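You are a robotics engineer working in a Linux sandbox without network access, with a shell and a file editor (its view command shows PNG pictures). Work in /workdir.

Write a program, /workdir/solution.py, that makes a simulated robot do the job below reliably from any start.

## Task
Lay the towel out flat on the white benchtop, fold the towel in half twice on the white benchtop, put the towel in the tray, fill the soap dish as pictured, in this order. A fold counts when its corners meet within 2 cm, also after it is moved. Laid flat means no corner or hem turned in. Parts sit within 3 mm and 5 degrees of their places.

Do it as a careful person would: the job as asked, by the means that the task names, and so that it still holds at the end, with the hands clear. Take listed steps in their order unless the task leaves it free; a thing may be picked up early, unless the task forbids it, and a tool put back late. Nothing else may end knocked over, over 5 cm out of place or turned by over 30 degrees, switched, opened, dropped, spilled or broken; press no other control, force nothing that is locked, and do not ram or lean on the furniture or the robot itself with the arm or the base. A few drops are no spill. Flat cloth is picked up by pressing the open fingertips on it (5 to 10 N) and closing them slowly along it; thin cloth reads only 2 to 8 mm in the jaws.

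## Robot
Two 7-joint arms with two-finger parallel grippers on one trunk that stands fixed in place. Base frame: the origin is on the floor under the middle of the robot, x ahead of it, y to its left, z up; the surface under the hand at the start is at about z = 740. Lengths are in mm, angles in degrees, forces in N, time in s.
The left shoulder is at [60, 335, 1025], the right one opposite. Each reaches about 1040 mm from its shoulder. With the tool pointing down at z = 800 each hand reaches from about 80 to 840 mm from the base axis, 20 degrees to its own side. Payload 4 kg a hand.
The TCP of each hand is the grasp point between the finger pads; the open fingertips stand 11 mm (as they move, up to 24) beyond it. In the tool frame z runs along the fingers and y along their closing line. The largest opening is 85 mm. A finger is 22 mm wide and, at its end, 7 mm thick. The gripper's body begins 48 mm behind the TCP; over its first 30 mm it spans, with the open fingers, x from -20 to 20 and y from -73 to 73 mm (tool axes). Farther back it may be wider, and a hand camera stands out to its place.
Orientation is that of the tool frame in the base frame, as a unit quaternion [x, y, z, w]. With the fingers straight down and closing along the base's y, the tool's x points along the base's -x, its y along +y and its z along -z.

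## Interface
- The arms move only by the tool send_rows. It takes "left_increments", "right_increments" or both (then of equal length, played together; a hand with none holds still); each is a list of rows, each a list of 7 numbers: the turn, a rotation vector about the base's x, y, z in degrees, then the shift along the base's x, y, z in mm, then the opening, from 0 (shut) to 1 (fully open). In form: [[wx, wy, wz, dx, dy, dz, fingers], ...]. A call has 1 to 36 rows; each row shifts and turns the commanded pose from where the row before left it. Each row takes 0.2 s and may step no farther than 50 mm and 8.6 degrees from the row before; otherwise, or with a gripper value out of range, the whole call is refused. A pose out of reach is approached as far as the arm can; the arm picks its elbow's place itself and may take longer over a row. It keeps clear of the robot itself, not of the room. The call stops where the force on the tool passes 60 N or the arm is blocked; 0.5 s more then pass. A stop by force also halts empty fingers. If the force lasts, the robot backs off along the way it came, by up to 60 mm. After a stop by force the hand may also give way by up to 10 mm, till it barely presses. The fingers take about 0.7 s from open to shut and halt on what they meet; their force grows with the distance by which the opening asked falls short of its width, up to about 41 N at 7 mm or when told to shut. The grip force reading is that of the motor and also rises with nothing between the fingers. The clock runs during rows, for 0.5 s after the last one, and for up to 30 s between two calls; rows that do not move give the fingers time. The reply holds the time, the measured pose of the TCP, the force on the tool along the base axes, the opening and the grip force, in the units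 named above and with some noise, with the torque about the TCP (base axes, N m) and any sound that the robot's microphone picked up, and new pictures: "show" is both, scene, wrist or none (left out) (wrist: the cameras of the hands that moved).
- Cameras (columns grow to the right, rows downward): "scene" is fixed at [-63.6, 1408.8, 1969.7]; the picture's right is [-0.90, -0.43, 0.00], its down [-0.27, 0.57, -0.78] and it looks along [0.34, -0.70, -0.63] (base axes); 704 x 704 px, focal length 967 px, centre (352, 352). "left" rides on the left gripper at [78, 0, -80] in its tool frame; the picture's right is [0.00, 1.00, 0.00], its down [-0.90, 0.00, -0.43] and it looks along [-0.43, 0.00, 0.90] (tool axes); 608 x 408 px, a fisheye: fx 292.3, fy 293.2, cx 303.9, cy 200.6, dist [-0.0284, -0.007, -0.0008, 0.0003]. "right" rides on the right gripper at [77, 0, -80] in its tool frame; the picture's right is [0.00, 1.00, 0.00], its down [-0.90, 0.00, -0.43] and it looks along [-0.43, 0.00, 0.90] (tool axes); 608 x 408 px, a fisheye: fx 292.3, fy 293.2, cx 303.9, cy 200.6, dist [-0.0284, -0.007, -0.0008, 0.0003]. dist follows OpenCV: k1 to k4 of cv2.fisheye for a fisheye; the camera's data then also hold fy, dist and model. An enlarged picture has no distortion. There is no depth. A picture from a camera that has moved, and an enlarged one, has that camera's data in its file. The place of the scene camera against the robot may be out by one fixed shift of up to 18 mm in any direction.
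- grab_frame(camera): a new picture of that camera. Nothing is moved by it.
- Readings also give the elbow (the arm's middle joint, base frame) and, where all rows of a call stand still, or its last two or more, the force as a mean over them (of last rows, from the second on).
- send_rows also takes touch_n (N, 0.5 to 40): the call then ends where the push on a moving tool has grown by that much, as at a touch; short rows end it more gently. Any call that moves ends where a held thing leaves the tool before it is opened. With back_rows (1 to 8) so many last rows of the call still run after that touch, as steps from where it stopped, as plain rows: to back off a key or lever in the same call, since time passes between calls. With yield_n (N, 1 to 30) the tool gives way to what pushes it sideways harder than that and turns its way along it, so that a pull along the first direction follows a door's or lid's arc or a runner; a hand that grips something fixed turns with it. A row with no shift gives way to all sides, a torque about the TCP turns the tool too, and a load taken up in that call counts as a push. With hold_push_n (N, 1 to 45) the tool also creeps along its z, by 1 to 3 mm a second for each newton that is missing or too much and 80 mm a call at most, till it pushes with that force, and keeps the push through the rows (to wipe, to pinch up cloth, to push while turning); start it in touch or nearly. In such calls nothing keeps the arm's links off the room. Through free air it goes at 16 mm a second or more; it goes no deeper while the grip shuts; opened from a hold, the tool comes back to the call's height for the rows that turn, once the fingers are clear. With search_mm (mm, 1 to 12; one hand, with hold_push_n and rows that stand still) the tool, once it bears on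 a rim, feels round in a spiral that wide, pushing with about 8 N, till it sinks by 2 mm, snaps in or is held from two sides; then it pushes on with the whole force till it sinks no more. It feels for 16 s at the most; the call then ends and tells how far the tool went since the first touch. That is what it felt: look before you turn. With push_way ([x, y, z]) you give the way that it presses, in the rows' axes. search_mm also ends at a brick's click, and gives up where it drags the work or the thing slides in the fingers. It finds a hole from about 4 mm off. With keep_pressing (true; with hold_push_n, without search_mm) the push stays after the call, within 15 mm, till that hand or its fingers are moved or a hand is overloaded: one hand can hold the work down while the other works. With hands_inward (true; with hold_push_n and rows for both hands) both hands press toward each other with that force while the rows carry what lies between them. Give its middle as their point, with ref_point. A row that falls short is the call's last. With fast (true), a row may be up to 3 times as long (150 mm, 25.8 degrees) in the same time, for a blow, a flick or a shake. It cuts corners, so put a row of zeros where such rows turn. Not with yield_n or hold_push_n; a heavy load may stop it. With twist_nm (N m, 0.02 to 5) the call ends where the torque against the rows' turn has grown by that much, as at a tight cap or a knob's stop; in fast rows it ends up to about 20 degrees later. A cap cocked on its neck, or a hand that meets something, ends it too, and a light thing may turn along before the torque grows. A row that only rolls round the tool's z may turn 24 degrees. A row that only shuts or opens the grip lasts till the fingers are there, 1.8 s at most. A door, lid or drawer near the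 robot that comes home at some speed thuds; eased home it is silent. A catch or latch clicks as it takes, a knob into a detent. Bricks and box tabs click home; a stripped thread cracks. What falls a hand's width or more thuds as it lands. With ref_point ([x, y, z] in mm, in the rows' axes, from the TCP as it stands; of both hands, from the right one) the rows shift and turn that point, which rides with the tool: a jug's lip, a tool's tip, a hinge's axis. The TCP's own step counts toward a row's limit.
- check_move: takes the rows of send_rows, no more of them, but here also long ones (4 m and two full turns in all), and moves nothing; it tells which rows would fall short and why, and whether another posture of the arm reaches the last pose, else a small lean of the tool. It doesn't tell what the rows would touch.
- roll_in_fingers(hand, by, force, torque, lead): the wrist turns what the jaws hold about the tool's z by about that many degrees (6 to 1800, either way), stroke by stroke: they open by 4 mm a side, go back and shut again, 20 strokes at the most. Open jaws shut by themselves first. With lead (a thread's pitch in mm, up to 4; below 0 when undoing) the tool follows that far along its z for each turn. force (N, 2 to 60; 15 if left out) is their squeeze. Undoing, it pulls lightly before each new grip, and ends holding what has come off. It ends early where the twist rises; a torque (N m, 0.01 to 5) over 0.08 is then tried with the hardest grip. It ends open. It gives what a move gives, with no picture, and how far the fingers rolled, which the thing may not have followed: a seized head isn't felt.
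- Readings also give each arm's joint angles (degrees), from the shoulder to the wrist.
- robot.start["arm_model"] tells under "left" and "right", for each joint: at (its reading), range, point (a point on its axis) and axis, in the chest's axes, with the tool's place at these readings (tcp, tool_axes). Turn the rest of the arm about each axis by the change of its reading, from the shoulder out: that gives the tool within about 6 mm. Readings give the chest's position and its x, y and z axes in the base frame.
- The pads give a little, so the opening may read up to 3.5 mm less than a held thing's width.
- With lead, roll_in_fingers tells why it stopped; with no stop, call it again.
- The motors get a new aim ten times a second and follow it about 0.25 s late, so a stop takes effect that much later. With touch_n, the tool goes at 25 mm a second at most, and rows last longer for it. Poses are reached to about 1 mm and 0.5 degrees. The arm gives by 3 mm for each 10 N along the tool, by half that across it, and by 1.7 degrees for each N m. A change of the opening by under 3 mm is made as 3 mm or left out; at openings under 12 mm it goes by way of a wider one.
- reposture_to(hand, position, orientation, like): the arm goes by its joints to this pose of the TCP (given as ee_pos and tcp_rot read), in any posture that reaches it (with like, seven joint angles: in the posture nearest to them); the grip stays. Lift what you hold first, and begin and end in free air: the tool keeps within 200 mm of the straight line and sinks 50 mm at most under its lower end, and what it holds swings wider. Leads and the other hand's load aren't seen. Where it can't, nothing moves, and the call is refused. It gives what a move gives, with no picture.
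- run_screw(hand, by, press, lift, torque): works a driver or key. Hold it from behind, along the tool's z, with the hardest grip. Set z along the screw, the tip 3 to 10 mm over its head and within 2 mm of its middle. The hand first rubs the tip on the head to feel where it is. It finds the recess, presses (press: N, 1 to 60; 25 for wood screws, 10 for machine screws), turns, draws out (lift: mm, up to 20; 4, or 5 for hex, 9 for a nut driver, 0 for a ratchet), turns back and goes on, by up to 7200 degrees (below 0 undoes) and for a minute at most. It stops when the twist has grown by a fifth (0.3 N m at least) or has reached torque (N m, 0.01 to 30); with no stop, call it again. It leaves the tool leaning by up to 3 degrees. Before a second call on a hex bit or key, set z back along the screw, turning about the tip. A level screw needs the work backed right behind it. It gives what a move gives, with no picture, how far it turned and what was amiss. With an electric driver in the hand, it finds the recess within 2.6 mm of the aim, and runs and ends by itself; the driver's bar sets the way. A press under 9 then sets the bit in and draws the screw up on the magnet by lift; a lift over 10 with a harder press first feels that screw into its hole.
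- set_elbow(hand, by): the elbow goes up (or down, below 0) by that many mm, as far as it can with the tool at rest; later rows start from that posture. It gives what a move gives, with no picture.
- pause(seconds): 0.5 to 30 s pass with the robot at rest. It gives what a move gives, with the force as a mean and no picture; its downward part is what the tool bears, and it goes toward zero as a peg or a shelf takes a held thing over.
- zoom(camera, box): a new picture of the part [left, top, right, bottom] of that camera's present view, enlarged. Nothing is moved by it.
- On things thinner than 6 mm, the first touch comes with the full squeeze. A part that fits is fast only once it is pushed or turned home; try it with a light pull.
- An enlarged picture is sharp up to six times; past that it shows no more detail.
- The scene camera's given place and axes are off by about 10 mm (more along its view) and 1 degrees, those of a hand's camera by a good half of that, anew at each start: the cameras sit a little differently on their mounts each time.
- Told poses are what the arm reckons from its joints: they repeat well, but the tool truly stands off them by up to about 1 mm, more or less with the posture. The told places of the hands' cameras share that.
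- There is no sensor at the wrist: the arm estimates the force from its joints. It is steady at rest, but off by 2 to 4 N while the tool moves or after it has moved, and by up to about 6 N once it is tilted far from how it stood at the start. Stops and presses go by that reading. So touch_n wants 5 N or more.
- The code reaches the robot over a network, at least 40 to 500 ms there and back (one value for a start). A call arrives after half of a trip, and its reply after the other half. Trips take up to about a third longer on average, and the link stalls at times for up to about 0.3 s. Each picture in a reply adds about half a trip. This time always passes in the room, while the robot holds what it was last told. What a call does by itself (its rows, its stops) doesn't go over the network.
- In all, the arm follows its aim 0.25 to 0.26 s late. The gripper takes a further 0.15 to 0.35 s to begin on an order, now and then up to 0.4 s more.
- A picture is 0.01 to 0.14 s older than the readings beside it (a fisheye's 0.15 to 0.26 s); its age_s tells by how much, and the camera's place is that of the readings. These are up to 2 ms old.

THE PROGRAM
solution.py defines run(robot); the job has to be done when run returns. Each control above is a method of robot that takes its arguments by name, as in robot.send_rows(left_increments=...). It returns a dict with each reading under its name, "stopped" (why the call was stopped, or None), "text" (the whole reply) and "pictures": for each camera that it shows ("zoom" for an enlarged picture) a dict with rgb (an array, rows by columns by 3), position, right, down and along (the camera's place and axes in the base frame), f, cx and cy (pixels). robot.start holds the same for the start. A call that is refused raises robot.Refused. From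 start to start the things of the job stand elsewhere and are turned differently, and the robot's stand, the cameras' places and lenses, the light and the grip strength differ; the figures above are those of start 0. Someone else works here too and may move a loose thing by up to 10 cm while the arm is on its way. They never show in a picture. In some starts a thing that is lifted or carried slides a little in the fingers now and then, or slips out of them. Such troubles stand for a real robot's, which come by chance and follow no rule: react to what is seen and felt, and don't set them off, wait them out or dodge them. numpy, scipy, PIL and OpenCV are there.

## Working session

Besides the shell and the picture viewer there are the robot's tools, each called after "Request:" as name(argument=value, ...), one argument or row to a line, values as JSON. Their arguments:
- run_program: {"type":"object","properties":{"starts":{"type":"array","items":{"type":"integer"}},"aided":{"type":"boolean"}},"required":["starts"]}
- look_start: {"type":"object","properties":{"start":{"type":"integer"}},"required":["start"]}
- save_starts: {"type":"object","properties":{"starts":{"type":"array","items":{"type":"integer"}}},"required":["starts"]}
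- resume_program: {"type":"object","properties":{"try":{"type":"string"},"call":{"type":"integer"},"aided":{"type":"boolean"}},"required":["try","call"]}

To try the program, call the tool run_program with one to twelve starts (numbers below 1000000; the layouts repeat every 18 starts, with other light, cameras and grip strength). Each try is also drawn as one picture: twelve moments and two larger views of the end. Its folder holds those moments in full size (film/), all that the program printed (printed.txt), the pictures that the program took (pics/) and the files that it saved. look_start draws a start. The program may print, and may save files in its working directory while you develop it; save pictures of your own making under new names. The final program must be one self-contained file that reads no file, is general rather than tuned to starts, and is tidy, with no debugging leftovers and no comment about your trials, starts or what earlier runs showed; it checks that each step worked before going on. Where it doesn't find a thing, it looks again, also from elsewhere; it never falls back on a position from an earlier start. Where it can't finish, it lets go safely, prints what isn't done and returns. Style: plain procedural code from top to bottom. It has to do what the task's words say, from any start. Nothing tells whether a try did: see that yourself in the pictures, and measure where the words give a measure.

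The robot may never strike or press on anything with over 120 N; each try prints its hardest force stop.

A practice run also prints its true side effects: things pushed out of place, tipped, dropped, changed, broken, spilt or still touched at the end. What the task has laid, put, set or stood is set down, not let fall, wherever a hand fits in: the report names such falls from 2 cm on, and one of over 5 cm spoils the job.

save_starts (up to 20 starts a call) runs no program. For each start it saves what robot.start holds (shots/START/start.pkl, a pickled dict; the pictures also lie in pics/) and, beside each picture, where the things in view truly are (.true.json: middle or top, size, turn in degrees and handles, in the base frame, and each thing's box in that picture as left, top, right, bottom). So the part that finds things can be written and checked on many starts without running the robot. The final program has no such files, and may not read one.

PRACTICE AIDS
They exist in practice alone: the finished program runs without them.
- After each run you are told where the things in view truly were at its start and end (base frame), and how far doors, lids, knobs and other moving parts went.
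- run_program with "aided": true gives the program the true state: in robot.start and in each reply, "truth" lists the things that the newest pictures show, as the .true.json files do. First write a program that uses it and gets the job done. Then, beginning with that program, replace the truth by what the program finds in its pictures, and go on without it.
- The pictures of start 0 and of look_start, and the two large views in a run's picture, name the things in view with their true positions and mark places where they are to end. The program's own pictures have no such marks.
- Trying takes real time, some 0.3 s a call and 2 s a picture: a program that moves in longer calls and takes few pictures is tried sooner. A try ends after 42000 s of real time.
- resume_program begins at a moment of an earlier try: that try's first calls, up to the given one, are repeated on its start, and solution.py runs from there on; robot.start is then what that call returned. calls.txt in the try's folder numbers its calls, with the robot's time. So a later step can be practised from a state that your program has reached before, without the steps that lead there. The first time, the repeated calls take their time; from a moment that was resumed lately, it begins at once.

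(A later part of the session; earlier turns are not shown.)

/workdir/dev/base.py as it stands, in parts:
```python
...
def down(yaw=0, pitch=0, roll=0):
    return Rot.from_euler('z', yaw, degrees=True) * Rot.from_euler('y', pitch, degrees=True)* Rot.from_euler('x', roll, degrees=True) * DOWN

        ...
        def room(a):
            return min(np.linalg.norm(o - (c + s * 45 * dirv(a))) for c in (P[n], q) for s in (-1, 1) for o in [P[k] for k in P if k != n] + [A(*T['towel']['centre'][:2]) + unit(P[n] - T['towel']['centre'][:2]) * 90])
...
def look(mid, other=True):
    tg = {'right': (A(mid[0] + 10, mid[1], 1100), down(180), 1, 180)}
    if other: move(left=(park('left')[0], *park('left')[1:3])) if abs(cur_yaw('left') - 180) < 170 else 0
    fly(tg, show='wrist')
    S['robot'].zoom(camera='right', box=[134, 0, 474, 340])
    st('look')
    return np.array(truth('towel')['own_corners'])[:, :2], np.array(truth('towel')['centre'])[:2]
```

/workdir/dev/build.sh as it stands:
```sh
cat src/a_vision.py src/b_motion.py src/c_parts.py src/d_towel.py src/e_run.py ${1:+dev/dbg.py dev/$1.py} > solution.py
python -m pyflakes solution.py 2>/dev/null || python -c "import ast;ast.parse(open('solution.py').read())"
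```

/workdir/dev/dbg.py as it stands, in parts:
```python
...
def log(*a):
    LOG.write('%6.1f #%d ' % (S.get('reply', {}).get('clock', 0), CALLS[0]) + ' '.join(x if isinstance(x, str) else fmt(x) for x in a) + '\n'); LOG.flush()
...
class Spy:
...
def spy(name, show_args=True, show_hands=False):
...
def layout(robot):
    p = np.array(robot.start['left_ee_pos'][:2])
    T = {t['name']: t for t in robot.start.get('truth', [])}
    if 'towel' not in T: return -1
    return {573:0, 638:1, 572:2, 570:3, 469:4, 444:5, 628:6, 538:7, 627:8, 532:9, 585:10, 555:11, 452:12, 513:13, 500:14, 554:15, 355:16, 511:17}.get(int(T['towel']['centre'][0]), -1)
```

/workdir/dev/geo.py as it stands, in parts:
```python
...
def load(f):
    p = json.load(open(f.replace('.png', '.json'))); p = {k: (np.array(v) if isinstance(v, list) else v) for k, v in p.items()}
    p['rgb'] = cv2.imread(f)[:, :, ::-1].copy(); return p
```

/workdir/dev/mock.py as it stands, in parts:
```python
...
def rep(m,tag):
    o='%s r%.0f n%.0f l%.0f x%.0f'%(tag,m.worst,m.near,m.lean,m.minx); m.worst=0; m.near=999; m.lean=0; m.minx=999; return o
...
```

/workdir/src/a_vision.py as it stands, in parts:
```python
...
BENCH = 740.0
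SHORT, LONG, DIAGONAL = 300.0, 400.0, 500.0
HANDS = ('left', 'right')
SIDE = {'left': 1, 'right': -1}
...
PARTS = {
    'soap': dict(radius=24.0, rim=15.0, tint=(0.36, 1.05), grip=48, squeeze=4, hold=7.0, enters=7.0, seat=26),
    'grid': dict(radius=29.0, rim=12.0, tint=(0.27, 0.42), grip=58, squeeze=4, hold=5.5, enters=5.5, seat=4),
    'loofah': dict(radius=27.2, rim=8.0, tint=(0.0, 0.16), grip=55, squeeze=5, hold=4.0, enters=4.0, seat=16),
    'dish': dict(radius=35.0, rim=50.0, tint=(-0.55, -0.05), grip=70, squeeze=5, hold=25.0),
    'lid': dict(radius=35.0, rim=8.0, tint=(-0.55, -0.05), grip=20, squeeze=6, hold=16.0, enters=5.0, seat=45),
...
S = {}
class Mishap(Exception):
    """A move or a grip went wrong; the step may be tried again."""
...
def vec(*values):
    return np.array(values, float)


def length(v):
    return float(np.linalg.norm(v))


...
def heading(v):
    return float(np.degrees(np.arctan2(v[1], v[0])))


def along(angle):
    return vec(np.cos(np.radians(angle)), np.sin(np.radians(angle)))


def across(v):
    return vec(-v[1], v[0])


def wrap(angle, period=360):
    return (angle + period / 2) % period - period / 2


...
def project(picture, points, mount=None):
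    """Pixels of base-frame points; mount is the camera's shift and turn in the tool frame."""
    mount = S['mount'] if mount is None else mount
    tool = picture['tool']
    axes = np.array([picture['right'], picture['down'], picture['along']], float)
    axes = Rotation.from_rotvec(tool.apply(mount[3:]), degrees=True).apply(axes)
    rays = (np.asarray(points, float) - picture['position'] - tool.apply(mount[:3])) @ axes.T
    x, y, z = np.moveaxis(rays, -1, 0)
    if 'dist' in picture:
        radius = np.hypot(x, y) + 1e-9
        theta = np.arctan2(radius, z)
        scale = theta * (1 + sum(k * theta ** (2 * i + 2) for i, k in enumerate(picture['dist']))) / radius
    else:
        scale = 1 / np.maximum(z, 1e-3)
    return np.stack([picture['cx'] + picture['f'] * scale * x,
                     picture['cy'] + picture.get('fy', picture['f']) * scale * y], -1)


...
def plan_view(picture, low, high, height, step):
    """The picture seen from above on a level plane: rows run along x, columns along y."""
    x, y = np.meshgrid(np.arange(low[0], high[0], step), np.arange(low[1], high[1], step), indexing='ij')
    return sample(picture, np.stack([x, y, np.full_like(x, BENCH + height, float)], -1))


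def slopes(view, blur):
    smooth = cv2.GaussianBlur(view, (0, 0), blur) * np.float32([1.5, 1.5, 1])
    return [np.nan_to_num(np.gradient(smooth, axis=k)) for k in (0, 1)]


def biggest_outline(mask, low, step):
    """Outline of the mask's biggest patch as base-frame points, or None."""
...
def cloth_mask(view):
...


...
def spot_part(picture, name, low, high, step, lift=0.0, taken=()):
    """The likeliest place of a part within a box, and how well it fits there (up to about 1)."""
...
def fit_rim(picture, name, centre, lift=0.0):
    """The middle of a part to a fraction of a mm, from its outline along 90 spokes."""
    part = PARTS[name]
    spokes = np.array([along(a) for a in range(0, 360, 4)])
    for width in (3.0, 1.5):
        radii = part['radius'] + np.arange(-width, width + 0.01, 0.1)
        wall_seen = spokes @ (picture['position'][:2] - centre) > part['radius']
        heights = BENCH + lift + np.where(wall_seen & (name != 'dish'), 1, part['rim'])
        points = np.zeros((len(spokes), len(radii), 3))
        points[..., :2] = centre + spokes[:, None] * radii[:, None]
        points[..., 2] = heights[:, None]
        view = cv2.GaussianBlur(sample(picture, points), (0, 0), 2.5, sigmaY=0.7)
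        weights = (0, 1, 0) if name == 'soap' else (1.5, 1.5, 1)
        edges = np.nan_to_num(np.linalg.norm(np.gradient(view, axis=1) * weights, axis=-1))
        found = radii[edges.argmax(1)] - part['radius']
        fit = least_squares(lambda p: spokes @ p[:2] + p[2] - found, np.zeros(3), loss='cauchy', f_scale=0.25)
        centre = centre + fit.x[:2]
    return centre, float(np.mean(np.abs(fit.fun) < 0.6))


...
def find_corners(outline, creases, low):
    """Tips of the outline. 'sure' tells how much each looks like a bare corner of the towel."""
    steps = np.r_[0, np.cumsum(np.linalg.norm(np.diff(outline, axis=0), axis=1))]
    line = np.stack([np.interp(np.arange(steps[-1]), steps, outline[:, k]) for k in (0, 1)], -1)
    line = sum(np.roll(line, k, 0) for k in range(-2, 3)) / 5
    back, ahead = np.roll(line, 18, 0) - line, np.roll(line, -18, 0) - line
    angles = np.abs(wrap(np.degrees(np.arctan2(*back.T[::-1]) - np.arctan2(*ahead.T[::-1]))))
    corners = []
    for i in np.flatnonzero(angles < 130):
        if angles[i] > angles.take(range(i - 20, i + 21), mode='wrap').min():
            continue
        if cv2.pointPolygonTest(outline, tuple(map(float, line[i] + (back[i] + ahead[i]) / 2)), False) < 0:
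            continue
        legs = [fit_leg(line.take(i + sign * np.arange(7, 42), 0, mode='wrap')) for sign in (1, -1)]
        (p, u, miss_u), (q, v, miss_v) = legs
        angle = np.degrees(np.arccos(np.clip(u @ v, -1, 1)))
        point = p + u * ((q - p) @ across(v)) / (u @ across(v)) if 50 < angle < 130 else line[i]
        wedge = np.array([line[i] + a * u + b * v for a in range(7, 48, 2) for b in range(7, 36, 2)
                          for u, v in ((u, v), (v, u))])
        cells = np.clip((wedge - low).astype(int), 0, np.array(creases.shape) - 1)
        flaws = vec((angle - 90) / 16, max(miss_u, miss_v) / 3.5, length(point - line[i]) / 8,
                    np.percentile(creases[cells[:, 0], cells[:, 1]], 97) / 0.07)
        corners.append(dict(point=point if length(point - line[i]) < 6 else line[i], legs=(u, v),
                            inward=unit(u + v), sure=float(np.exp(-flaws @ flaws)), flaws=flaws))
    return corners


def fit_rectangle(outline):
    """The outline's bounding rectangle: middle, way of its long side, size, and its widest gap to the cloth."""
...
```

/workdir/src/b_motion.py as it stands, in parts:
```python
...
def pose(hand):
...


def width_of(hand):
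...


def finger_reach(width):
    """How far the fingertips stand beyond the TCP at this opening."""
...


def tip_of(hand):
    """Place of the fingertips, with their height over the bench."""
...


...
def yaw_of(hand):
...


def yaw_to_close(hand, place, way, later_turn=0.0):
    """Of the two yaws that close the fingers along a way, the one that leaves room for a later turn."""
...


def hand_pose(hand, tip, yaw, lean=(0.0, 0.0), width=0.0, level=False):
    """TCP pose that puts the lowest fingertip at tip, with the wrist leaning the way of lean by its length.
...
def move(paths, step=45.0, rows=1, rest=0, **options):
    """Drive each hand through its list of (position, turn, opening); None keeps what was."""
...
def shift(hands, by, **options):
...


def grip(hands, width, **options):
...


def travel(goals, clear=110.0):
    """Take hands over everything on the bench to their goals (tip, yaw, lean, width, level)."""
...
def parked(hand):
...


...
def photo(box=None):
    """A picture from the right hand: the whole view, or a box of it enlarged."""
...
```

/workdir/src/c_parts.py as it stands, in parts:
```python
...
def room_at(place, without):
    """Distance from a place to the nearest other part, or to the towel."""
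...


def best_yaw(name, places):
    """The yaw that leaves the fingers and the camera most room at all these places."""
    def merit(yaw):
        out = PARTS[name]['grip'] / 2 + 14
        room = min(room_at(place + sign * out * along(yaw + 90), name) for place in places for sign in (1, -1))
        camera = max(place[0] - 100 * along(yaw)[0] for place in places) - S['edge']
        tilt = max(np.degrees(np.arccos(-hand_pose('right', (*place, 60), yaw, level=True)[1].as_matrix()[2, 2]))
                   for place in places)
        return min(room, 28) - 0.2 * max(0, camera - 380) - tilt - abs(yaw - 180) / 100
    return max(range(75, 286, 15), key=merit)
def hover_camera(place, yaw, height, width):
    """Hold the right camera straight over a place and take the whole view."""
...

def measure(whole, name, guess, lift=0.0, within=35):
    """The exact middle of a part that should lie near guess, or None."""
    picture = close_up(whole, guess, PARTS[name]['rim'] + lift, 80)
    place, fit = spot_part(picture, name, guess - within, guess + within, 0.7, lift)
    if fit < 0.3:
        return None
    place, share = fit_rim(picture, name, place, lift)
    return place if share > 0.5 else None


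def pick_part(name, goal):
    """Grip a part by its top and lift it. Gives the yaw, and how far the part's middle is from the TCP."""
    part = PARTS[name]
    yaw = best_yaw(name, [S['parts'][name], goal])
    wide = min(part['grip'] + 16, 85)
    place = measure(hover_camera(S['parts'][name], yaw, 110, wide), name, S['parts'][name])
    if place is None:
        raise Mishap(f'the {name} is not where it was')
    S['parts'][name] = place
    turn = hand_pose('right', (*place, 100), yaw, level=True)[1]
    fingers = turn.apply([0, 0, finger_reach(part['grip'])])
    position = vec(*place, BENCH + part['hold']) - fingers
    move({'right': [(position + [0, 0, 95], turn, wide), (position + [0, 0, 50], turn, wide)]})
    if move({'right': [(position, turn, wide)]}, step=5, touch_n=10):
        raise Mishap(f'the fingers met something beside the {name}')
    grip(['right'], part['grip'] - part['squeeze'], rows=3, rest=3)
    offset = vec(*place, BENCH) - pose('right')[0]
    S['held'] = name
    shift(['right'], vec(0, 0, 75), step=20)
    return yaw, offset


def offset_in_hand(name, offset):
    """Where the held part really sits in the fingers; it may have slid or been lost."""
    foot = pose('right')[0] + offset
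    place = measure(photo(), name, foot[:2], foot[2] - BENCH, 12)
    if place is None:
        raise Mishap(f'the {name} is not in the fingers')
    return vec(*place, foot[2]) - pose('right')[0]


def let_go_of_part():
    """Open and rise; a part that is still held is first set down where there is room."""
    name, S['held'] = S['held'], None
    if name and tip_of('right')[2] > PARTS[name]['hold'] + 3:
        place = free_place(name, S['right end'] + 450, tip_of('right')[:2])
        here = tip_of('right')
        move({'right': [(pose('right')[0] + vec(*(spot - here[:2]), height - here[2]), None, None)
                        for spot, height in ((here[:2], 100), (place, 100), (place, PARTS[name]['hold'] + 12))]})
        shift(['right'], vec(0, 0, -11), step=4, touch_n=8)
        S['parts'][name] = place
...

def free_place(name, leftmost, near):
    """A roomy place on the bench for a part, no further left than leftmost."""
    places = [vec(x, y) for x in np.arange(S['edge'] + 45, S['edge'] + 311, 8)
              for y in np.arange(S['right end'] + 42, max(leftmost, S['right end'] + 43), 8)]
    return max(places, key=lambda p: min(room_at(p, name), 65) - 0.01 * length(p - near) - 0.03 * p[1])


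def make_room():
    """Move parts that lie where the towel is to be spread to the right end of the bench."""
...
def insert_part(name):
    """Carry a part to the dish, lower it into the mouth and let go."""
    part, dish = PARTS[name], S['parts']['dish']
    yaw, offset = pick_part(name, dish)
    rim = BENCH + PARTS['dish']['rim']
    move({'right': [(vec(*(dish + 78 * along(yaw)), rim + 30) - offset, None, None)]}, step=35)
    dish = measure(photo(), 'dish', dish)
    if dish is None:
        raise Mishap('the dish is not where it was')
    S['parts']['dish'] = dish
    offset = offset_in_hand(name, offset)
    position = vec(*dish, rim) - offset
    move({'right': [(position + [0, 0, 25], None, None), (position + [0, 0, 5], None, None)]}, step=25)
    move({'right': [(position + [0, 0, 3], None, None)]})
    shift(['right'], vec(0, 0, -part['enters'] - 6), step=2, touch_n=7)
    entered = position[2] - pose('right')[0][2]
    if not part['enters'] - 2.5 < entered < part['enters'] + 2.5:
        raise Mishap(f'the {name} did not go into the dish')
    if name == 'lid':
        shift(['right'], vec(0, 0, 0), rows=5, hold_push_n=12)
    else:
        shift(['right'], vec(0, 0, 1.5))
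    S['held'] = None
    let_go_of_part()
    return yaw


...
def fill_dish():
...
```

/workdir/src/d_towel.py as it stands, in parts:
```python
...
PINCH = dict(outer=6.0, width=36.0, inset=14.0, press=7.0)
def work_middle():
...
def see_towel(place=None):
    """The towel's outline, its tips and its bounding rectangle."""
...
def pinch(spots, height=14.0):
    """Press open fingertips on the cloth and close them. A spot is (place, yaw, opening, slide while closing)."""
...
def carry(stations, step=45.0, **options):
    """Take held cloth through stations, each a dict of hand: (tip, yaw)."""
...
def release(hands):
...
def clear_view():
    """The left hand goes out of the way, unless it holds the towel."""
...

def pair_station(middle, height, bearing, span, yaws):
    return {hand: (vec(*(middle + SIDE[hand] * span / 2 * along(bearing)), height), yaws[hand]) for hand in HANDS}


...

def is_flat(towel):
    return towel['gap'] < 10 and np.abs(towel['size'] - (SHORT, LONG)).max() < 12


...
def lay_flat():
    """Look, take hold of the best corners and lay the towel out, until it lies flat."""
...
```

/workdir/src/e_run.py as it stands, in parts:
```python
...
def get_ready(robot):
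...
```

View /workdir/view/m.png

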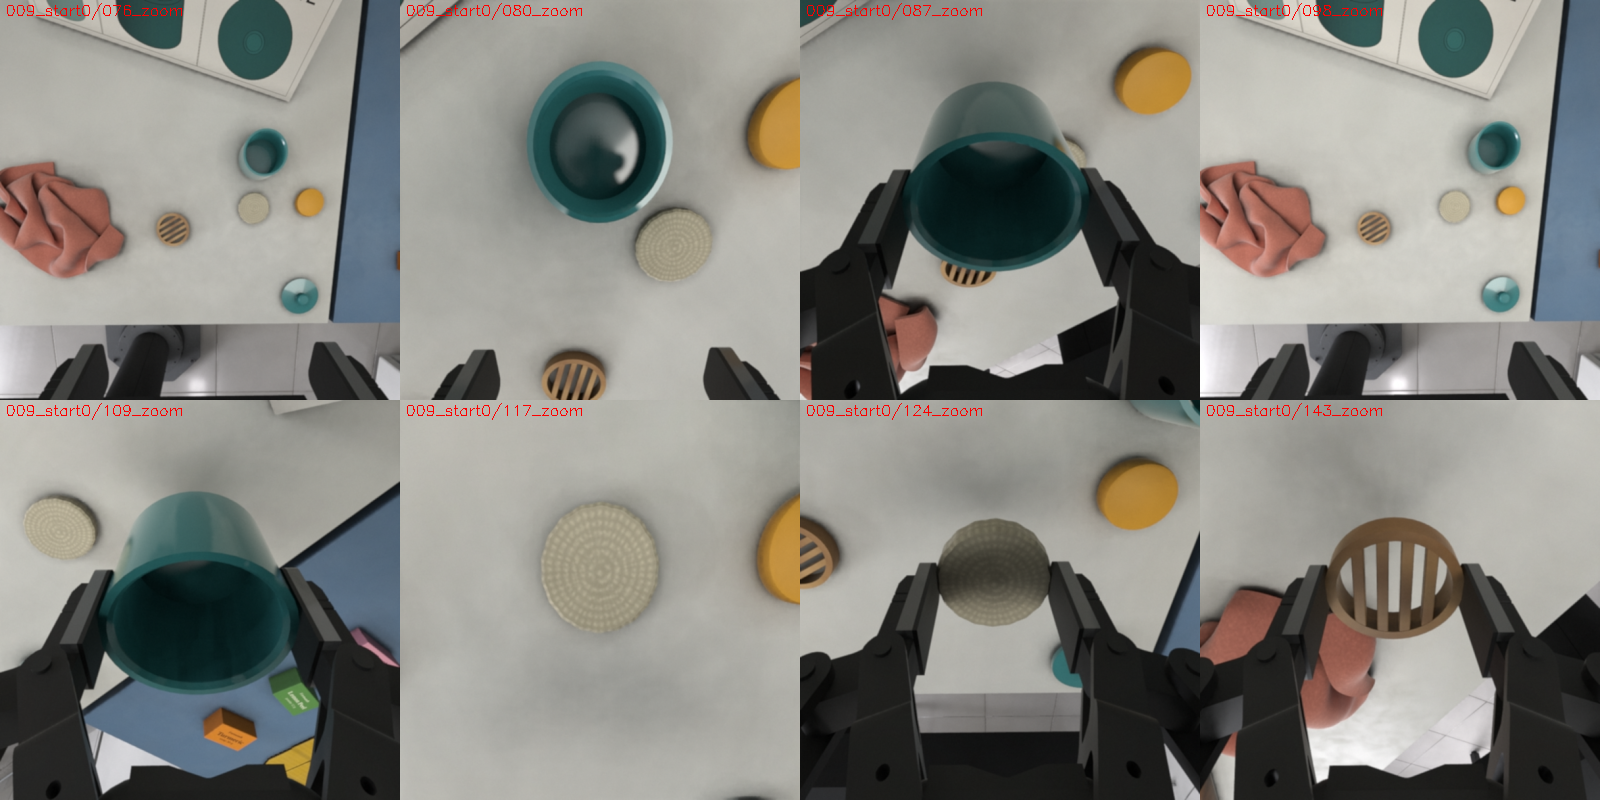

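```bash
cd /workdir && cat dev/mock.py dev/v2.py; python - <<'E'
import json,glob
t=json.load(open(glob.glob('shots/0/pics/*scene*.true.json')[0]))
for x in (t if isinstance(t,list) else t.get('things',t)):
    if 'towel' in str(x)[:60]: print(x)
E
```

```text
import pickle, json, sys, glob
src=''.join(open(f).read() for f in sorted(glob.glob('src/*.py')))
exec(src)
class Mock:
    class Refused(Exception): pass
    def __init__(s,k):
        s.start=pickle.load(open(f'shots/{k}/start.pkl','rb')); s.t=0; s.worst=0; s.near=999; s.lean=0; s.minx=999
        s.P={h:hand_pose(h,(400,300*SIDE[h],300),180) for h in HANDS}; s.w={h:85. for h in HANDS}
    def reply(s,stopped=None):
        r=dict(stopped=stopped,clock=s.t)
        for h in HANDS: r[h+'_ee_pos']=list(s.P[h][0]); r[h+'_tcp_rot']=list(s.P[h][1].as_quat()); r[h+'_width']=max(s.w[h],4)
        return r
    def send_rows(s,**k):
        n=len(k.get('left_increments') or k.get('right_increments')); assert 1<=n<=36
        for i in range(n):
            s.t+=.2
            for h in HANDS:
                if h+'_increments' not in k: continue
                r=np.array(k[h+'_increments'][i]); assert length(r[:3])<=8.6 and length(r[3:6])<=50 and 0<=r[6]<=1,r
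                p,R=s.P[h]; p=p+r[3:6]; R=Rotation.from_rotvec(r[:3],degrees=True)*R; s.P[h]=(p,R); s.w[h]=85*r[6]
                wr=p-R.apply([0,0,310]); s.worst=max(s.worst,length(wr-SHOULDER[h])); s.lean=max(s.lean,np.degrees(np.arccos(-R.as_matrix()[2,2].clip(-1,1)))); s.minx=min(s.minx,wr[0])
                if 'touch_n' in k and r[5]<0 and (p+R.apply([0,0,finger_reach(s.w[h])]))[2]<BENCH+4: return s.reply('touch')
            seg=[[s.P[h][0]-s.P[h][1].apply([0,0,d]) for d in (0,100,200,310)] for h in HANDS]
            s.near=min(s.near,min(length(a-b) for a in seg[0] for b in seg[1]))
        s.t+=.5
        return s.reply()
def corner(p,a,b): return dict(point=np.array(p,float),legs=(along(a),along(b)),inward=unit(along(a)+along(b)),sure=1.)
def setup(k):
    T={t['name']:t for t in json.load(open(f'shots/{k}/pics/000_scene.true.json'))['things']}
    for f in ('left','right'): T.update({t['name']:t for t in json.load(open(f'shots/{k}/pics/000_{f}.true.json'))['things']})
    S.clear(); S['edge']=T['white benchtop']['top'][0]-375; m=Mock(k)
    S.update(robot=m,reply=m.reply(),asked={h:85. for h in HANDS},parts={},fitted=[],held=None)
    S['tray']=(vec(*T['wash tray']['top'][:2]),wrap(T['wash tray']['yaw']+90,180)); S['left end']=float(tray_outline()[:,1].min()); S['right end']=T['white benchtop']['top'][1]-525
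    return m,T
def rep(m,tag):
    o='%s r%.0f n%.0f l%.0f x%.0f'%(tag,m.worst,m.near,m.lean,m.minx); m.worst=0; m.near=999; m.lean=0; m.minx=999; return o
if __name__=='__main__':
  for k in range(18):
    m,T=setup(k); M=work_middle(); o=[]
    travel({h:parked(h) for h in HANDS})
    c=np.array(T['towel']['own_corners'][0][:2])
    draw_out(dict(corners=[corner(c,180,90)]),0); o.append(rep(m,'one'))
    if not holds_cloth('left'): draw_out(dict(corners=[corner(M+(0,100),-45,-135)]),0)
    A=tip_of('left')[:2]; look=lambda: travel({'right':(vec(M[0]-50,M[1],320),180,vec(-13,0),85,False)})
    look(); spread_with_partner(corner(A+(0,-470),45,135),DIAGONAL); o.append(rep(m,'diag'))
    A=tip_of('left')[:2]; look(); spread_with_partner(corner(A+(-225,-300),53,-37),LONG); o.append(rep(m,'long'))
    clear_view(); look(); spread_from_pair(corner(M+(150,200),180,-90),corner(M+(150,-200),180,90),LONG); o.append(rep(m,'far'))
    clear_view(); look(); spread_from_pair(corner(M+(-150,200),0,-90),corner(M+(-150,-200),0,90),LONG); o.append(rep(m,'near'))
    clear_view(); look(); draw_out(dict(corners=[corner(M+(0,100),-45,-135)]),0); A=tip_of('left')[:2]; look()
    spread_with_partner(corner(A+(-80,-270),74,-16),SHORT); o.append(rep(m,'short'))
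    clear_view(); look(); spread_from_pair(corner(M+(150,205),180,-90),corner(M+(-150,200),0,-90),SHORT); o.append(rep(m,'shortL'))
    print(k,int(S['edge']),int(M[1]),' | '.join(o),int(m.t))
import pickle, sys, time
exec(open('src/a_vision.py').read())
NM={'soap':'round soap','grid':'drain grid','loofah':'loofah pad','dish':'soap dish','lid':'dish lid'}
np.set_printoptions(precision=1,suppress=True,linewidth=200)
for s in range(12):
    T,log=pickle.load(open(f'runs/008_start{s}/survey.pkl','rb'))
    for l in log: l[4]['tool']=Rotation.from_quat(l[3])
    S['mount']=np.zeros(6); S['white']=(0,0)
    pic=log[0][4]
    v=plan_view(pic,(450,-400),(750,400),0,4.); S['white']=np.nanmedian(v[...,:2].reshape(-1,2),0)
    tp=np.array(T['round soap']['centre'][:2]); sights=[]; q=[]
    for l in log:
        if l[1]=='round soap' and l[0]!='tray':
            p,f=spot_part(l[4],'soap',tp-25,tp+25,.7); p,g,dr=fit_rim(l[4],'soap',p); q+=[round(g,2)]
            sights.append((l[4],project(l[4],vec(*p,748))))
    m,res,p=fit_mount(sights,tp); S['mount']=m
    print(s,'mount',m[:3],m[3:].round(2).tolist(),'res',round(res,2),'soap',p-tp,q)
    low=(150,-700); v=plan_view(pic,low,(950,700),0,2.)
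    o=biggest_outline(cloth_mask(v),low,2.); c=o.mean(0)
    e=first_line(v[:,150:550],int((o[:,0].min()-150)/2),.72)*2+150
    r=first_line(v[(e-150)//2+10:(e-150)//2+160].swapaxes(0,1).copy(),int((c[1]-300+700)/2),.95)*2-700
    tr=find_tray(pic,(e,c[1]),(e+600,700))
    b=T['white benchtop']['top']
    print('    edge',e-(b[0]-370),'right',r-(b[1]-520),'tray',tr and (tr[0]-T['wash tray']['top'][:2],round(wrap(tr[1]-T['wash tray']['yaw']-90,180),1),np.array(tr[2])))
    pz=[l[4] for l in log if l[0]=='parts' and l[1]=='box'][0]
    out=[];out2=[]
    for n in PARTS:
        tp=np.array(T[NM[n]]['centre'][:2])
        p,f=spot_part(pz,n,(e+25,r+25),(e+500,c[1]),1.)
        out.append('%s %s %.2f'%(n,p-tp,f))
        for l in log:
            if l[1]==NM[n] and l[0]=='over':
                p,f=spot_part(l[4],n,tp-15,tp+15,.7); p,g,dr=fit_rim(l[4],n,p); out2.append('%s %s %.2f %.2f %.1f'%(n,p-tp,f,g,dr))
    print('   ',' | '.join(out)); print('   ',' | '.join(out2))
{'name': 'towel', 'centre': [573.0, 41.0, 762.0], 'corners': [[672.0, 36.0, 743.0], [598.0, 165.0, 743.0], [469.0, 40.0, 745.0], [546.0, -77.0, 756.0]], 'top_z': 807.0, 'own_corners': [[672.0, 36.0, 743.0], [551.0, -56.0, 743.0], [566.0, -57.0, 761.0], [598.0, 165.0, 743.0]], 'lies_open': 0.28, 'box': [297, 306, 404, 378]}
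```

```bash
cd /workdir && python - <<'E'
import re
def sub(f,a,b,n=1):
    s=open(f).read(); assert s.count(a)>=1,(f,a); open(f,'w').write(s.replace(a,b,n))
sub('src/a_vision.py',"""        wedge = np.array([line[i] + a * u + b * v for a in range(7, 48, 2) for b in range(7, 36, 2)
                          for u, v in ((u, v), (v, u))])
""","""        wedge = np.array([line[i] + a * u + b * v for a in range(7, 48, 2) for b in range(7, 48, 2) if min(a, b) < 36])
""")
sub('src/a_vision.py',"""    spokes = np.array([along(a) for a in range(0, 360, 4)])
    for width in (3.0, 1.5):
        radii = part['radius'] + np.arange(-width, width + 0.01, 0.1)
""","""    spokes = np.array([along(a) for a in range(0, 360, 4)])
    soft = name == 'loofah'
    terms = np.c_[spokes, np.ones(90), soft * np.array([along(2 * a) for a in range(0, 360, 4)])]
    for width in (4.0, 3.0) if soft else (3.0, 1.5):
        radii = part['radius'] + np.arange(-width, width + 0.01, 0.1)
""")
sub('src/a_vision.py',"""        fit = least_squares(lambda p: spokes @ p[:2] + p[2] - found, np.zeros(3), loss='cauchy', f_scale=0.25)
        centre = centre + fit.x[:2]
    return centre, float(np.mean(np.abs(fit.fun) < 0.6))""","""        fit = least_squares(lambda p: terms @ p - found, np.zeros(5), loss='cauchy', f_scale=0.25 + 0.25 * soft)
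        centre = centre + fit.x[:2]
    return centre, float(np.mean(np.abs(fit.fun) < 0.6 + 0.4 * soft))""")
sub('src/c_parts.py',"""        tilt = max(np.degrees(np.arccos(-hand_pose('right', (*place, 60), yaw, level=True)[1].as_matrix()[2, 2]))
                   for place in places)
""","""        tilt = max(length(hand_pose('right', (*place, 60), yaw, level=True)[1].apply([0, 0, 57])[:2])
                   for place in places)
""")
E
cat > dev/v4.py <<'E'
import pickle, sys, json, glob, re
exec(open('src/a_vision.py').read())
from PIL import Image
def load(f):
    d=json.load(open(f.replace('.png','.json'))); d=d.get('camera',d) if isinstance(d.get('camera'),dict) else d
    d['rgb']=np.array(Image.open(f).convert('RGB')); d['position']=np.array(d['position'])
    cam=np.array([d['right'],d['down'],d['along']])
    return d
if __name__=='__main__':
    print(open('runs/009_start0/pics/124_zoom.json').read()); print(open('runs/009_start0/pics/123_right.json').read())
E
python dev/v4.py
```

```text
{"position": [669.0, -311.5, 921.0], "right": [0.0022, -1.0, 0.0002], "down": [-0.9026, -0.0019, 0.4305], "along": [-0.4305, -0.0011, -0.9026], "f": 411.0, "cx": 281.9, "cy": 166.9, "age_s": 0.164}
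{"position": [668.9, -311.5, 920.9], "right": [0.0021, -1.0, 0.0002], "down": [-0.9025, -0.0018, 0.4307], "along": [-0.4307, -0.0011, -0.9025], "f": 292.3, "cx": 303.9, "cy": 200.6, "fy": 293.2, "dist": [-0.0284, -0.007, -0.0008, 0.0003], "model": "fisheye", "age_s": 0.167}
```

```bash
cd /workdir && cat > dev/v4.py <<'E'
import pickle, sys, json, glob, re
exec(open('src/a_vision.py').read())
from PIL import Image
np.set_printoptions(precision=1,suppress=True,linewidth=200)
def load(f):
    d=json.load(open(f.replace('.png','.json')))
    d['rgb']=np.array(Image.open(f).convert('RGB')); d['position']=np.array(d['position'])
    r,dn,al=(np.array(d[k]) for k in ('right','down','along'))
    d['tool']=Rotation.from_matrix(np.array([-.9026*dn-.4305*al,r,-.4305*dn+.9026*al]).T)
    return d
def setup(run):
    L=open(run+'/log.txt').read()
    S['mount']=np.array(eval(re.findall(r'fit_mount  -> \((\(.*?\))',L)[-1]))
    pic=load(sorted(f for f in glob.glob(run+'/pics/*right.png'))[1])
    S['white']=vec(0,0); S['white']=np.nanmedian(plan_view(pic,(450,-400),(750,400),0,4.0)[...,:2],axis=(0,1))
    return L
if __name__=='__main__':
  for k in range(12):
    run=f'runs/009_start{k}'; L=setup(run)
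    Z=[load(f) for f in sorted(glob.glob(run+'/pics/*zoom.png'))]
    for m in re.finditer(r'measure \(pic,loofah,(\(.*?\)),([\d.]+),12\) -> (\S+)',L):
        g=vec(*eval(m.group(1))); lift=float(m.group(2))
        for z in Z:
            t=z['position']-z['tool'].apply([77,0,-80])
            if length(t[:2]-g)<6 and abs(t[2]-740-lift-24)<6:
                p,f=spot_part(z,'loofah',g-12,g+12,.7,lift); q,s=fit_rim(z,'loofah',p,lift); print(k,m.group(3),round(f,2),p-t[:2],q-t[:2],round(s,2))
    # towel corners
    z=Z[-1]; w=load(sorted(glob.glob(run+'/pics/*right.png'))[-1]); c=z['position'][:2]; low=c-(300,450); high=c+(300,450)
    a,b=plan_view(w,low,high,4,1.),plan_view(z,low,high,4,1.); view=np.where(np.isnan(b),a,b)
    o=biggest_outline(cloth_mask(cv2.GaussianBlur(view,(0,0),1.)),low,1.)
    if o is not None:
        cr=np.hypot(*(s[...,2] for s in slopes(view,1.2))); print('   ',k,[(c['point'].round(),round(c['sure'],2)) for c in find_corners(o,cr,low) if c['sure']>.01],fit_rectangle(o)['size'])
E
python dev/v4.py
```

```text
0 None 0.29 [-1.  -2.7] [-0.2 -0.1] 0.94
    0 [(array([548., -82.]), 0.01)] [185.5 239.2]
    1 [(array([618.,   3.]), 0.02)] [188.2 252.8]
2 (704,-422) 0.3 [ 0.7 -0.8] [-0.1  0. ] 0.96
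    2 [(array([ 596., -130.]), 0.02)] [187.6 234.2]
    3 [] [182.2 251.3]
4 (411,-194) 0.31 [ 3.6 -1.2] [ 3.  -0.9] 0.93
    4 [(array([487., -86.]), 0.02), (array([463., 156.]), 0.01)] [181.8 238.3]
    5 [(array([538., -33.]), 0.05), (array([405., 117.]), 0.05)] [187.4 241.7]
6 (570,-225) 0.33 [ 1.3 -2.1] [ 0.2 -0. ] 0.94
    6 [(array([598., 184.]), 0.02)] [192. 273.]
7 None 0.28 [0.7 1.1] [0.4 0.6] 0.97
    7 [] [180.9 241.3]
8 (719,-207) 0.3 [-2.1 -2. ] [-0.   1.5] 0.94
    8 [(array([672., -54.]), 0.15), (array([729.,  72.]), 0.03)] [199.8 277.5]
9 None 0.0 [ 4.2 -5.9] [ 4.4 -5.7] 0.52
9 None 0.29 [0.9 0.8] [-0.1  1. ] 0.91
9 None 0.0 [ 4.6 -7.6] [ 4.6 -7.9] 0.5
9 None 0.29 [2.  1.2] [-0.1  0.9] 0.9
    9 [(array([610.,  78.]), 0.17), (array([527., 261.]), 0.09)] [185.9 253. ]
10 None 0.34 [-1.7  0.9] [-1.6  0.5] 0.94
    10 [(array([624., -60.]), 0.09), (array([679.,  23.]), 0.06), (array([553., 185.]), 0.09)] [190.7 243.6]
    11 [] [186.9 240.9]
```

```bash
cd /workdir && python - <<'E'
def sub(f,a,b,n=1):
    s=open(f).read(); assert s.count(a)>=1,(f,a); open(f,'w').write(s.replace(a,b,n))
f='src/c_parts.py'
sub(f,"""    if fit < 0.3:
        return None""","""    if fit < (0.15 if name == 'loofah' else 0.3):
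        return None""")
s=open(f).read()
a=s.index('def pick_part'); b=s.index('def free_place')
s=s[:a]+'''def pick_part(name, goal):
    """Grip a part by its top. Gives the yaw, and how far the middle of the part's foot is from the TCP."""
    part = PARTS[name]
    yaw = best_yaw(name, [S['parts'][name], goal])
    wide = min(part['grip'] + 16, 85)
    place = measure(hover_camera(S['parts'][name], yaw, 110, wide), name, S['parts'][name])
    if place is None:
        raise Mishap(f'the {name} is not where it was')
    S['parts'][name] = place
    turn = hand_pose('right', (*place, 100), yaw, level=True)[1]
    fingers = turn.apply([0, 0, finger_reach(part['grip'])])
    position = vec(*place, BENCH + part['hold']) - fingers
    move({'right': [(position + [0, 0, 95], turn, wide), (position + [0, 0, 56 - part['hold']], turn, wide)]})
    if move({'right': [(position, turn, wide)]}, step=5, touch_n=10):
        raise Mishap(f'the fingers met something beside the {name}')
    grip(['right'], part['grip'] - part['squeeze'], rows=3, rest=3)
    S['held'] = name
    check_part()
    return yaw, vec(*place, BENCH) - pose('right')[0]


def check_part():
    """A hard part keeps the jaws wider than asked for as long as it is between them."""
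    name = S['held']
    empty = name != 'loofah' and width_of('right') < S['asked']['right'] + 1.5
    if empty or 'left the tool' in str(S['reply']['stopped']):
        S['held'] = None
        raise Mishap(f'the {name} is not in the fingers')


def clearance(name, start, goal):
    """How high a part must be lifted to pass what lies between two places."""
    path = np.linspace(start, goal, 40)
    heights = [PARTS[other]['height'] + 12 for other, place in S['parts'].items() if other != name
               and np.linalg.norm(path - place, axis=1).min() < PARTS[name]['radius'] + PARTS[other]['radius'] + 16]
    on_towel = max(cv2.pointPolygonTest(S['towel'], tuple(map(float, p)), True) for p in path[8:]) > -45
    return max(heights + [85 if on_towel else 10])


def carry_part(offset, goal, lift):
    """Take the held part's foot over a place, at this height above the bench."""
    here = pose('right')[0]
    there = vec(*goal, BENCH + lift) - offset
    try:
        move({'right': [(vec(*here[:2], max(here[2], there[2])), None, None),
                        (vec(*there[:2], max(here[2], there[2])), None, None), (there, None, None)]}, step=25)
    finally:
        check_part()


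def offset_in_hand(name, offset):
    """Where the held part really sits in the fingers; it may have slid or been lost."""
    foot = pose('right')[0] + offset
    place = measure(photo(), name, foot[:2], foot[2] - BENCH, 12)
    if place is None:
        raise Mishap(f'the {name} is not seen in the fingers')
    return vec(*place, foot[2]) - pose('right')[0]


def let_go_of_part():
    """Open and rise; a part that is still held is first set down where there is room."""
    name, S['held'] = S['held'], None
    if name and tip_of('right')[2] > PARTS[name]['hold'] + 3:
        place = free_place(name, S['right end'] + 450, tip_of('right')[:2])
        here = tip_of('right')
        move({'right': [(pose('right')[0] + vec(*(spot - here[:2]), height - here[2]), None, None)
                        for spot, height in ((here[:2], 100), (place, 100), (place, PARTS[name]['hold'] + 20))]})
        shift(['right'], vec(0, 0, -20), step=4, touch_n=8)
        S['parts'][name] = place
    grip(['right'], min(85, width_of('right') + 14), rows=2, rest=2)
    shift(['right'], vec(0, 0, max(0, 100 - tip_of('right')[2])), step=30)


def move_part(name, goal):
    offset = pick_part(name, goal)[1]
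    lift = clearance(name, S['parts'][name], goal)
    carry_part(offset, goal, lift)
    if shift(['right'], vec(0, 0, -lift), step=5, touch_n=8) and pose('right')[0][2] + offset[2] > BENCH + 9:
        check_part()
        raise Mishap(f'something lies where the {name} was to go')
    S['held'], S['parts'][name] = None, goal
    let_go_of_part()


'''+s[b:]
s=s.replace("""    return max(places, key=lambda p: min(room_at(p, name), 65) - 0.01 * length(p - near) - 0.03 * p[1])
""","""    places = sorted(places, key=lambda p: min(room_at(p, name), 65) - 0.01 * length(p - near) - 0.03 * p[1])
    return max(places[::-1][:200], key=lambda p: min(room_at(p, name), 65) - 0.1 * clearance(name, near, p))
""")
s=s.replace("""    move({'right': [(vec(*(dish + 78 * along(yaw)), rim + 30) - offset, None, None)]}, step=35)
""","""    carry_part(offset, dish + 78 * along(yaw), rim + 30 - BENCH)
""")
open(f,'w').write(s)
f='src/a_vision.py'
for n,h in (('soap',16),('grid',12),('loofah',10),('dish',50),('lid',29)):
    s=open(f).read(); i=s.index("    '%s': dict(radius"%n); j=s.index(', rim=',i); open(f,'w').write(s[:j]+', height=%d'%h+s[j:])

f='src/d_towel.py'
s=open(f).read()
a=s.index('def pair_station'); b=s.index('def is_flat')
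s=s[:a]+'''def draw_flat(holds, way, hang, drag, floor=0.0):
    """Lower cloth that hangs from the hands while drawing it along way. A hold is (last place, yaw)."""
    def station(back, height):
        return {hand: (vec(*(place - way * back), floor + height), yaw) for hand, (place, yaw) in holds.items()}

    top = max(hang + 40, tip_of(next(iter(holds)))[2] - floor)
    carry([station(hang + drag + 20, top), station(hang + drag + 20, hang + 20)], 35)
    carry([station(hang - 20, hang - 25), station(30, 25), station(0, 7)], 25)


def lay_by_two(kind, turn, way, span, rough):
    """Let the towel hang from both hands, a span apart, and draw it out flat along way."""
    hang = {LONG: SHORT, SHORT: LONG, DIAGONAL: 240.0}[kind] - PINCH['inset']
    left, right = tip_of('left')[:2], tip_of('right')[:2]
    start, bearing = (left + right) / 2, heading(left - right)
    yaws = {hand: yaw_of(hand) for hand in HANDS}
    slack = min(length(left - right), span) - 15
    top = 470 if rough else hang + 40

    def holds(middle, share, apart):
        return {hand: (middle + SIDE[hand] * apart / 2 * along(bearing + turn * share), yaws[hand] + turn * share)
                for hand in HANDS}

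    def station(middle, height, share, apart):
        return {hand: (vec(*place, height), yaw) for hand, (place, yaw) in holds(middle, share, apart).items()}

    carry([station(start, 60, 0, slack), station((start + work_middle()) / 2, top / 2, 0, slack)]
          + [station(work_middle(), top, share, slack) for share in np.linspace(0, 1, 2 + int(abs(turn) / 30))])
    if carry([station(work_middle(), top, 1, span)], 5, touch_n=8):
        span = length(tip_of('left') - tip_of('right')) - 12
    drag = 60 if kind != LONG else 40 if way[0] < 0 else 15
    draw_flat(holds(work_middle() + way * (hang / 2 - 7), 1, span), way, hang, drag)


'''+s[b:]
s+='''

FOLD = dict(width=36.0, inset=17.0, carry=44.0, back=22.0)


def fold_lengthwise(towel):
    """Pinch both ends of the long middle line, so that the halves hang together, and lay them down."""
    way = towel['way'] * np.sign(towel['way'][1])
    reach = towel['size'][1] / 2 - FOLD['inset']
    places = {hand: towel['middle'] + SIDE[hand] * reach * way for hand in HANDS}
    turn = 90 - heading(way)
    yaws = {hand: yaw_to_close(hand, places[hand], across(way), turn) for hand in HANDS}
    pinch({hand: (places[hand], yaws[hand], FOLD['width'], vec(0, 0)) for hand in HANDS})
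    carry([{hand: (vec(*places[hand], SHORT / 2 + 30), yaws[hand]) for hand in HANDS}], 20)
    end = work_middle() - (80, 0)
    draw_flat({hand: (end + (0, SIDE[hand] * reach), yaws[hand] + turn) for hand in HANDS},
              vec(-1, 0), SHORT / 2 - 12, 40)
    release(HANDS)


def fold_across(towel):
    """Pinch the middle of the strip, so that its halves hang together, and lay them down."""
    way = towel['way'] * np.sign(towel['way'][1])
    turn = 90 - heading(way)
    yaw = yaw_to_close('left', towel['middle'], way, turn)
    travel({'right': parked('right')})
    pinch({'left': (towel['middle'], yaw, FOLD['width'], vec(0, 0))})
    carry([{'left': (vec(*towel['middle'], LONG / 2 + 30), yaw)}], 20)
    draw_flat({'left': (work_middle() + (0, 100), yaw + turn)}, vec(0, 1), LONG / 2 - 12, 40)
    release(['left'])


def put_in_tray(towel):
    """Lift the folded towel by its last crease and lay it along the tray."""
    way = towel['way'] * np.sign(towel['way'][1])
    place = towel['middle'] + way * (towel['size'][1] / 2 - FOLD['back'])
    middle, bearing = S['tray']
    draw = -along(bearing)
    turn = wrap(heading(draw) - heading(way))
    yaw = yaw_to_close('left', place, way, turn)
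    travel({'right': parked('right')})
    pinch({'left': (place, yaw, FOLD['carry'], vec(0, 0))}, 30)
    hang = LONG / 2 - 30
    carry([{'left': (vec(*(place - way * 120), 150), yaw)}, {'left': (vec(*(place - way * 120), hang + 70), yaw)}], 20)
    draw_flat({'left': (middle + draw * 80, yaw + turn)}, draw, hang, 0, 6)
    release(['left'])
'''
open(f,'w').write(s)
E
cat > dev/x1.py <<'E'
for n in ['fold_lengthwise', 'fold_across', 'put_in_tray']: spy(n, 2)
def run(robot):
    k = layout(robot); S['id'] = 's%d' % k
    PINCH.update([dict(outer=6., width=36., inset=14.), dict(outer=10., width=46., inset=16.), dict(outer=-2., width=46., inset=14.)][k % 3])
    try:
        get_ready(Spy(robot)); log('ready', S['edge'], S['right end'], S['left end'], S['parts'])
        make_room(); log('room', S['parts'])
        t = lay_flat(); print('FLAT', VIEWS[0])
        fold_lengthwise(t); clear_view()
        fold_across(see_towel()); clear_view()
        put_in_tray(see_towel()); clear_view()
        see_towel(S['tray'][0] - (0, 150))
        fill_dish()
    except Exception as e:
        log(traceback.format_exc()); print(repr(e))
E
cat >> dev/mock.py <<'E'
    rect=lambda a,b:dict(middle=M+(5,-8),way=along(93),size=vec(a,b))
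    clear_view(); look(); rep(m,''); o=[]; fold_lengthwise(rect(300,400)); o.append(rep(m,'f1')); clear_view(); look(); fold_across(rect(150,400)); o.append(rep(m,'f2')); clear_view(); look(); put_in_tray(rect(150,200)); o.append(rep(m,'tray')); print('     ',' | '.join(o))
E
python dev/mock.py | cut -c1-250 | head -40; sh dev/build.sh x1
```

```text
0 375 -54 one r706 n400 l45 x330 | diag r705 n293 l36 x330 | long r704 n213 l38 x248 | far r658 n301 l20 x330 | near r700 n301 l24 x330 | short r703 n194 l62 x330 | shortL r702 n191 l58 x330 212
      f1 r585 n366 l17 x330 | f2 r702 n367 l14 x330 | tray r699 n525 l20 x330
1 425 -160 one r705 n350 l62 x330 | diag r705 n293 l47 x330 | long r705 n213 l50 x298 | far r700 n301 l20 x330 | near r701 n301 l37 x330 | short r703 n186 l62 x330 | shortL r703 n187 l45 x330 218
      f1 r672 n366 l17 x330 | f2 r703 n367 l32 x330 | tray r703 n468 l22 x330
2 325 -136 one r704 n306 l50 x330 | diag r703 n293 l33 x330 | long r703 n213 l36 x198 | far r658 n301 l20 x310 | near r702 n301 l22 x330 | short r703 n194 l50 x330 | shortL r702 n195 l34 x330 217
      f1 r579 n366 l17 x330 | f2 r703 n354 l19 x330 | tray r701 n433 l20 x330
3 375 -157 one r702 n318 l57 x330 | diag r705 n293 l41 x330 | long r703 n213 l43 x248 | far r702 n301 l20 x330 | near r702 n301 l30 x330 | short r703 n194 l57 x330 | shortL r702 n193 l39 x330 217
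      f1 r629 n366 l17 x330 | f2 r703 n364 l27 x330 | tray r702 n444 l20 x330
4 275 -68 one r704 n346 l40 x329 | diag r701 n293 l24 x323 | long r702 n213 l26 x148 | far r594 n301 l20 x260 | near r648 n301 l20 x309 | short r703 n194 l40 x309 | shortL r702 n195 l34 x323 219
      f1 r524 n366 l17 x323 | f2 r702 n367 l13 x323 | tray r666 n477 l20 x323
5 225 -125 one r703 n280 l43 x291 | diag r698 n293 l22 x273 | long r703 n213 l24 x98 | far r591 n301 l20 x210 | near r637 n301 l20 x259 | short r703 n194 l43 x259 | shortL r674 n195 l31 x273 221
      f1 r524 n366 l17 x273 | f2 r703 n325 l13 x273 | tray r680 n411 l19 x273
6 375 -87 one r704 n373 l49 x330 | diag r705 n293 l38 x330 | long r705 n213 l39 x248 | far r671 n301 l20 x330 | near r700 n301 l26 x330 | short r703 n189 l49 x330 | shortL r703 n194 l42 x330 216
      f1 r598 n366 l17 x330 | f2 r702 n367 l18 x330 | tray r700 n498 l20 x330
7 375 3 one r704 n450 l40 x330 | diag r705 n293 l34 x330 | long r705 n213 l37 x248 | far r642 n301 l20 x330 | near r701 n301 l21 x330 | short r703 n196 l54 x330 | shortL r703 n194 l52 x330 211
      f1 r607 n366 l17 x330 | f2 r702 n367 l13 x330 | tray r694 n578 l20 x330
8 375 -53 one r705 n401 l46 x330 | diag r705 n293 l36 x330 | long r705 n213 l38 x248 | far r658 n301 l20 x330 | near r700 n301 l24 x330 | short r703 n194 l62 x330 | shortL r702 n191 l58 x330 212
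      f1 r585 n366 l17 x330 | f2 r701 n367 l14 x330 | tray r699 n526 l20 x330
9 375 36 one r703 n478 l37 x330 | diag r706 n293 l33 x330 | long r703 n213 l38 x248 | far r652 n301 l20 x330 | near r700 n301 l23 x330 | short r702 n196 l51 x330 | shortL r702 n196 l47 x330 212
      f1 r626 n366 l17 x330 | f2 r702 n367 l13 x330 | tray r669 n552 l20 x330
10 325 -48 one r704 n383 l41 x330 | diag r704 n293 l30 x330 | long r706 n213 l31 x198 | far r620 n301 l20 x310 | near r679 n301 l20 x330 | short r703 n197 l55 x330 | shortL r703 n197 l52 x330 212
      f1 r550 n366 l17 x330 | f2 r701 n367 l13 x330 | tray r683 n512 l20 x330
11 325 -39 one r705 n390 l40 x330 | diag r704 n293 l29 x330 | long r703 n213 l31 x198 | far r617 n301 l20 x310 | near r676 n301 l20 x330 | short r702 n197 l54 x330 | shortL r702 n197 l51 x330 211
      f1 r555 n366 l17 x330 | f2 r703 n367 l13 x330 | tray r678 n520 l20 x330
12 325 -164 one r704 n284 l54 x330 | diag r703 n293 l35 x330 | long r704 n213 l38 x198 | far r672 n301 l20 x310 | near r699 n301 l25 x330 | short r703 n194 l54 x330 | shortL r701 n194 l34 x330 216
      f1 r594 n366 l17 x330 | f2 r702 n332 l23 x330 | tray r702 n414 l20 x330
13 325 -165 one r705 n282 l54 x330 | diag r703 n293 l35 x330 | long r703 n213 l38 x198 | far r673 n301 l20 x310 | near r700 n301 l25 x330 | short r703 n194 l54 x330 | shortL r703 n194 l34 x330 216
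      f1 r594 n366 l17 x330 | f2 r702 n330 l23 x330 | tray r700 n413 l20 x330
14 275 -102 one r706 n316 l43 x326 | diag r701 n293 l26 x323 | long r704 n213 l28 x148 | far r609 n301 l20 x260 | near r662 n301 l20 x309 | short r702 n194 l43 x309 | shortL r702 n195 l31 x323 215
      f1 r524 n366 l17 x323 | f2 r702 n360 l13 x323 | tray r689 n445 l20 x323
15 325 43 one r706 n465 l32 x330 | diag r702 n293 l27 x330 | long r703 n213 l33 x198 | far r618 n301 l20 x310 | near r678 n301 l20 x330 | short r702 n197 l46 x330 | shortL r703 n197 l42 x330 215
      f1 r603 n366 l17 x330 | f2 r678 n367 l13 x330 | tray r629 n539 l19 x330
16 225 -49 one r704 n353 l34 x301 | diag r685 n293 l20 x273 | long r696 n213 l20 x98 | far r555 n301 l20 x210 | near r605 n301 l20 x259 | short r702 n197 l46 x259 | shortL r700 n197 l43 x267 215
      f1 r524 n366 l17 x273 | f2 r688 n367 l13 x273 | tray r624 n486 l20 x273
17 325 -159 one r703 n288 l53 x330 | diag r704 n293 l35 x330 | long r704 n213 l37 x198 | far r669 n301 l20 x310 | near r703 n301 l24 x330 | short r701 n194 l53 x330 | shortL r702 n194 l34 x330 216
      f1 r591 n366 l17 x330 | f2 r703 n336 l22 x330 | tray r701 n418 l20 x330
```

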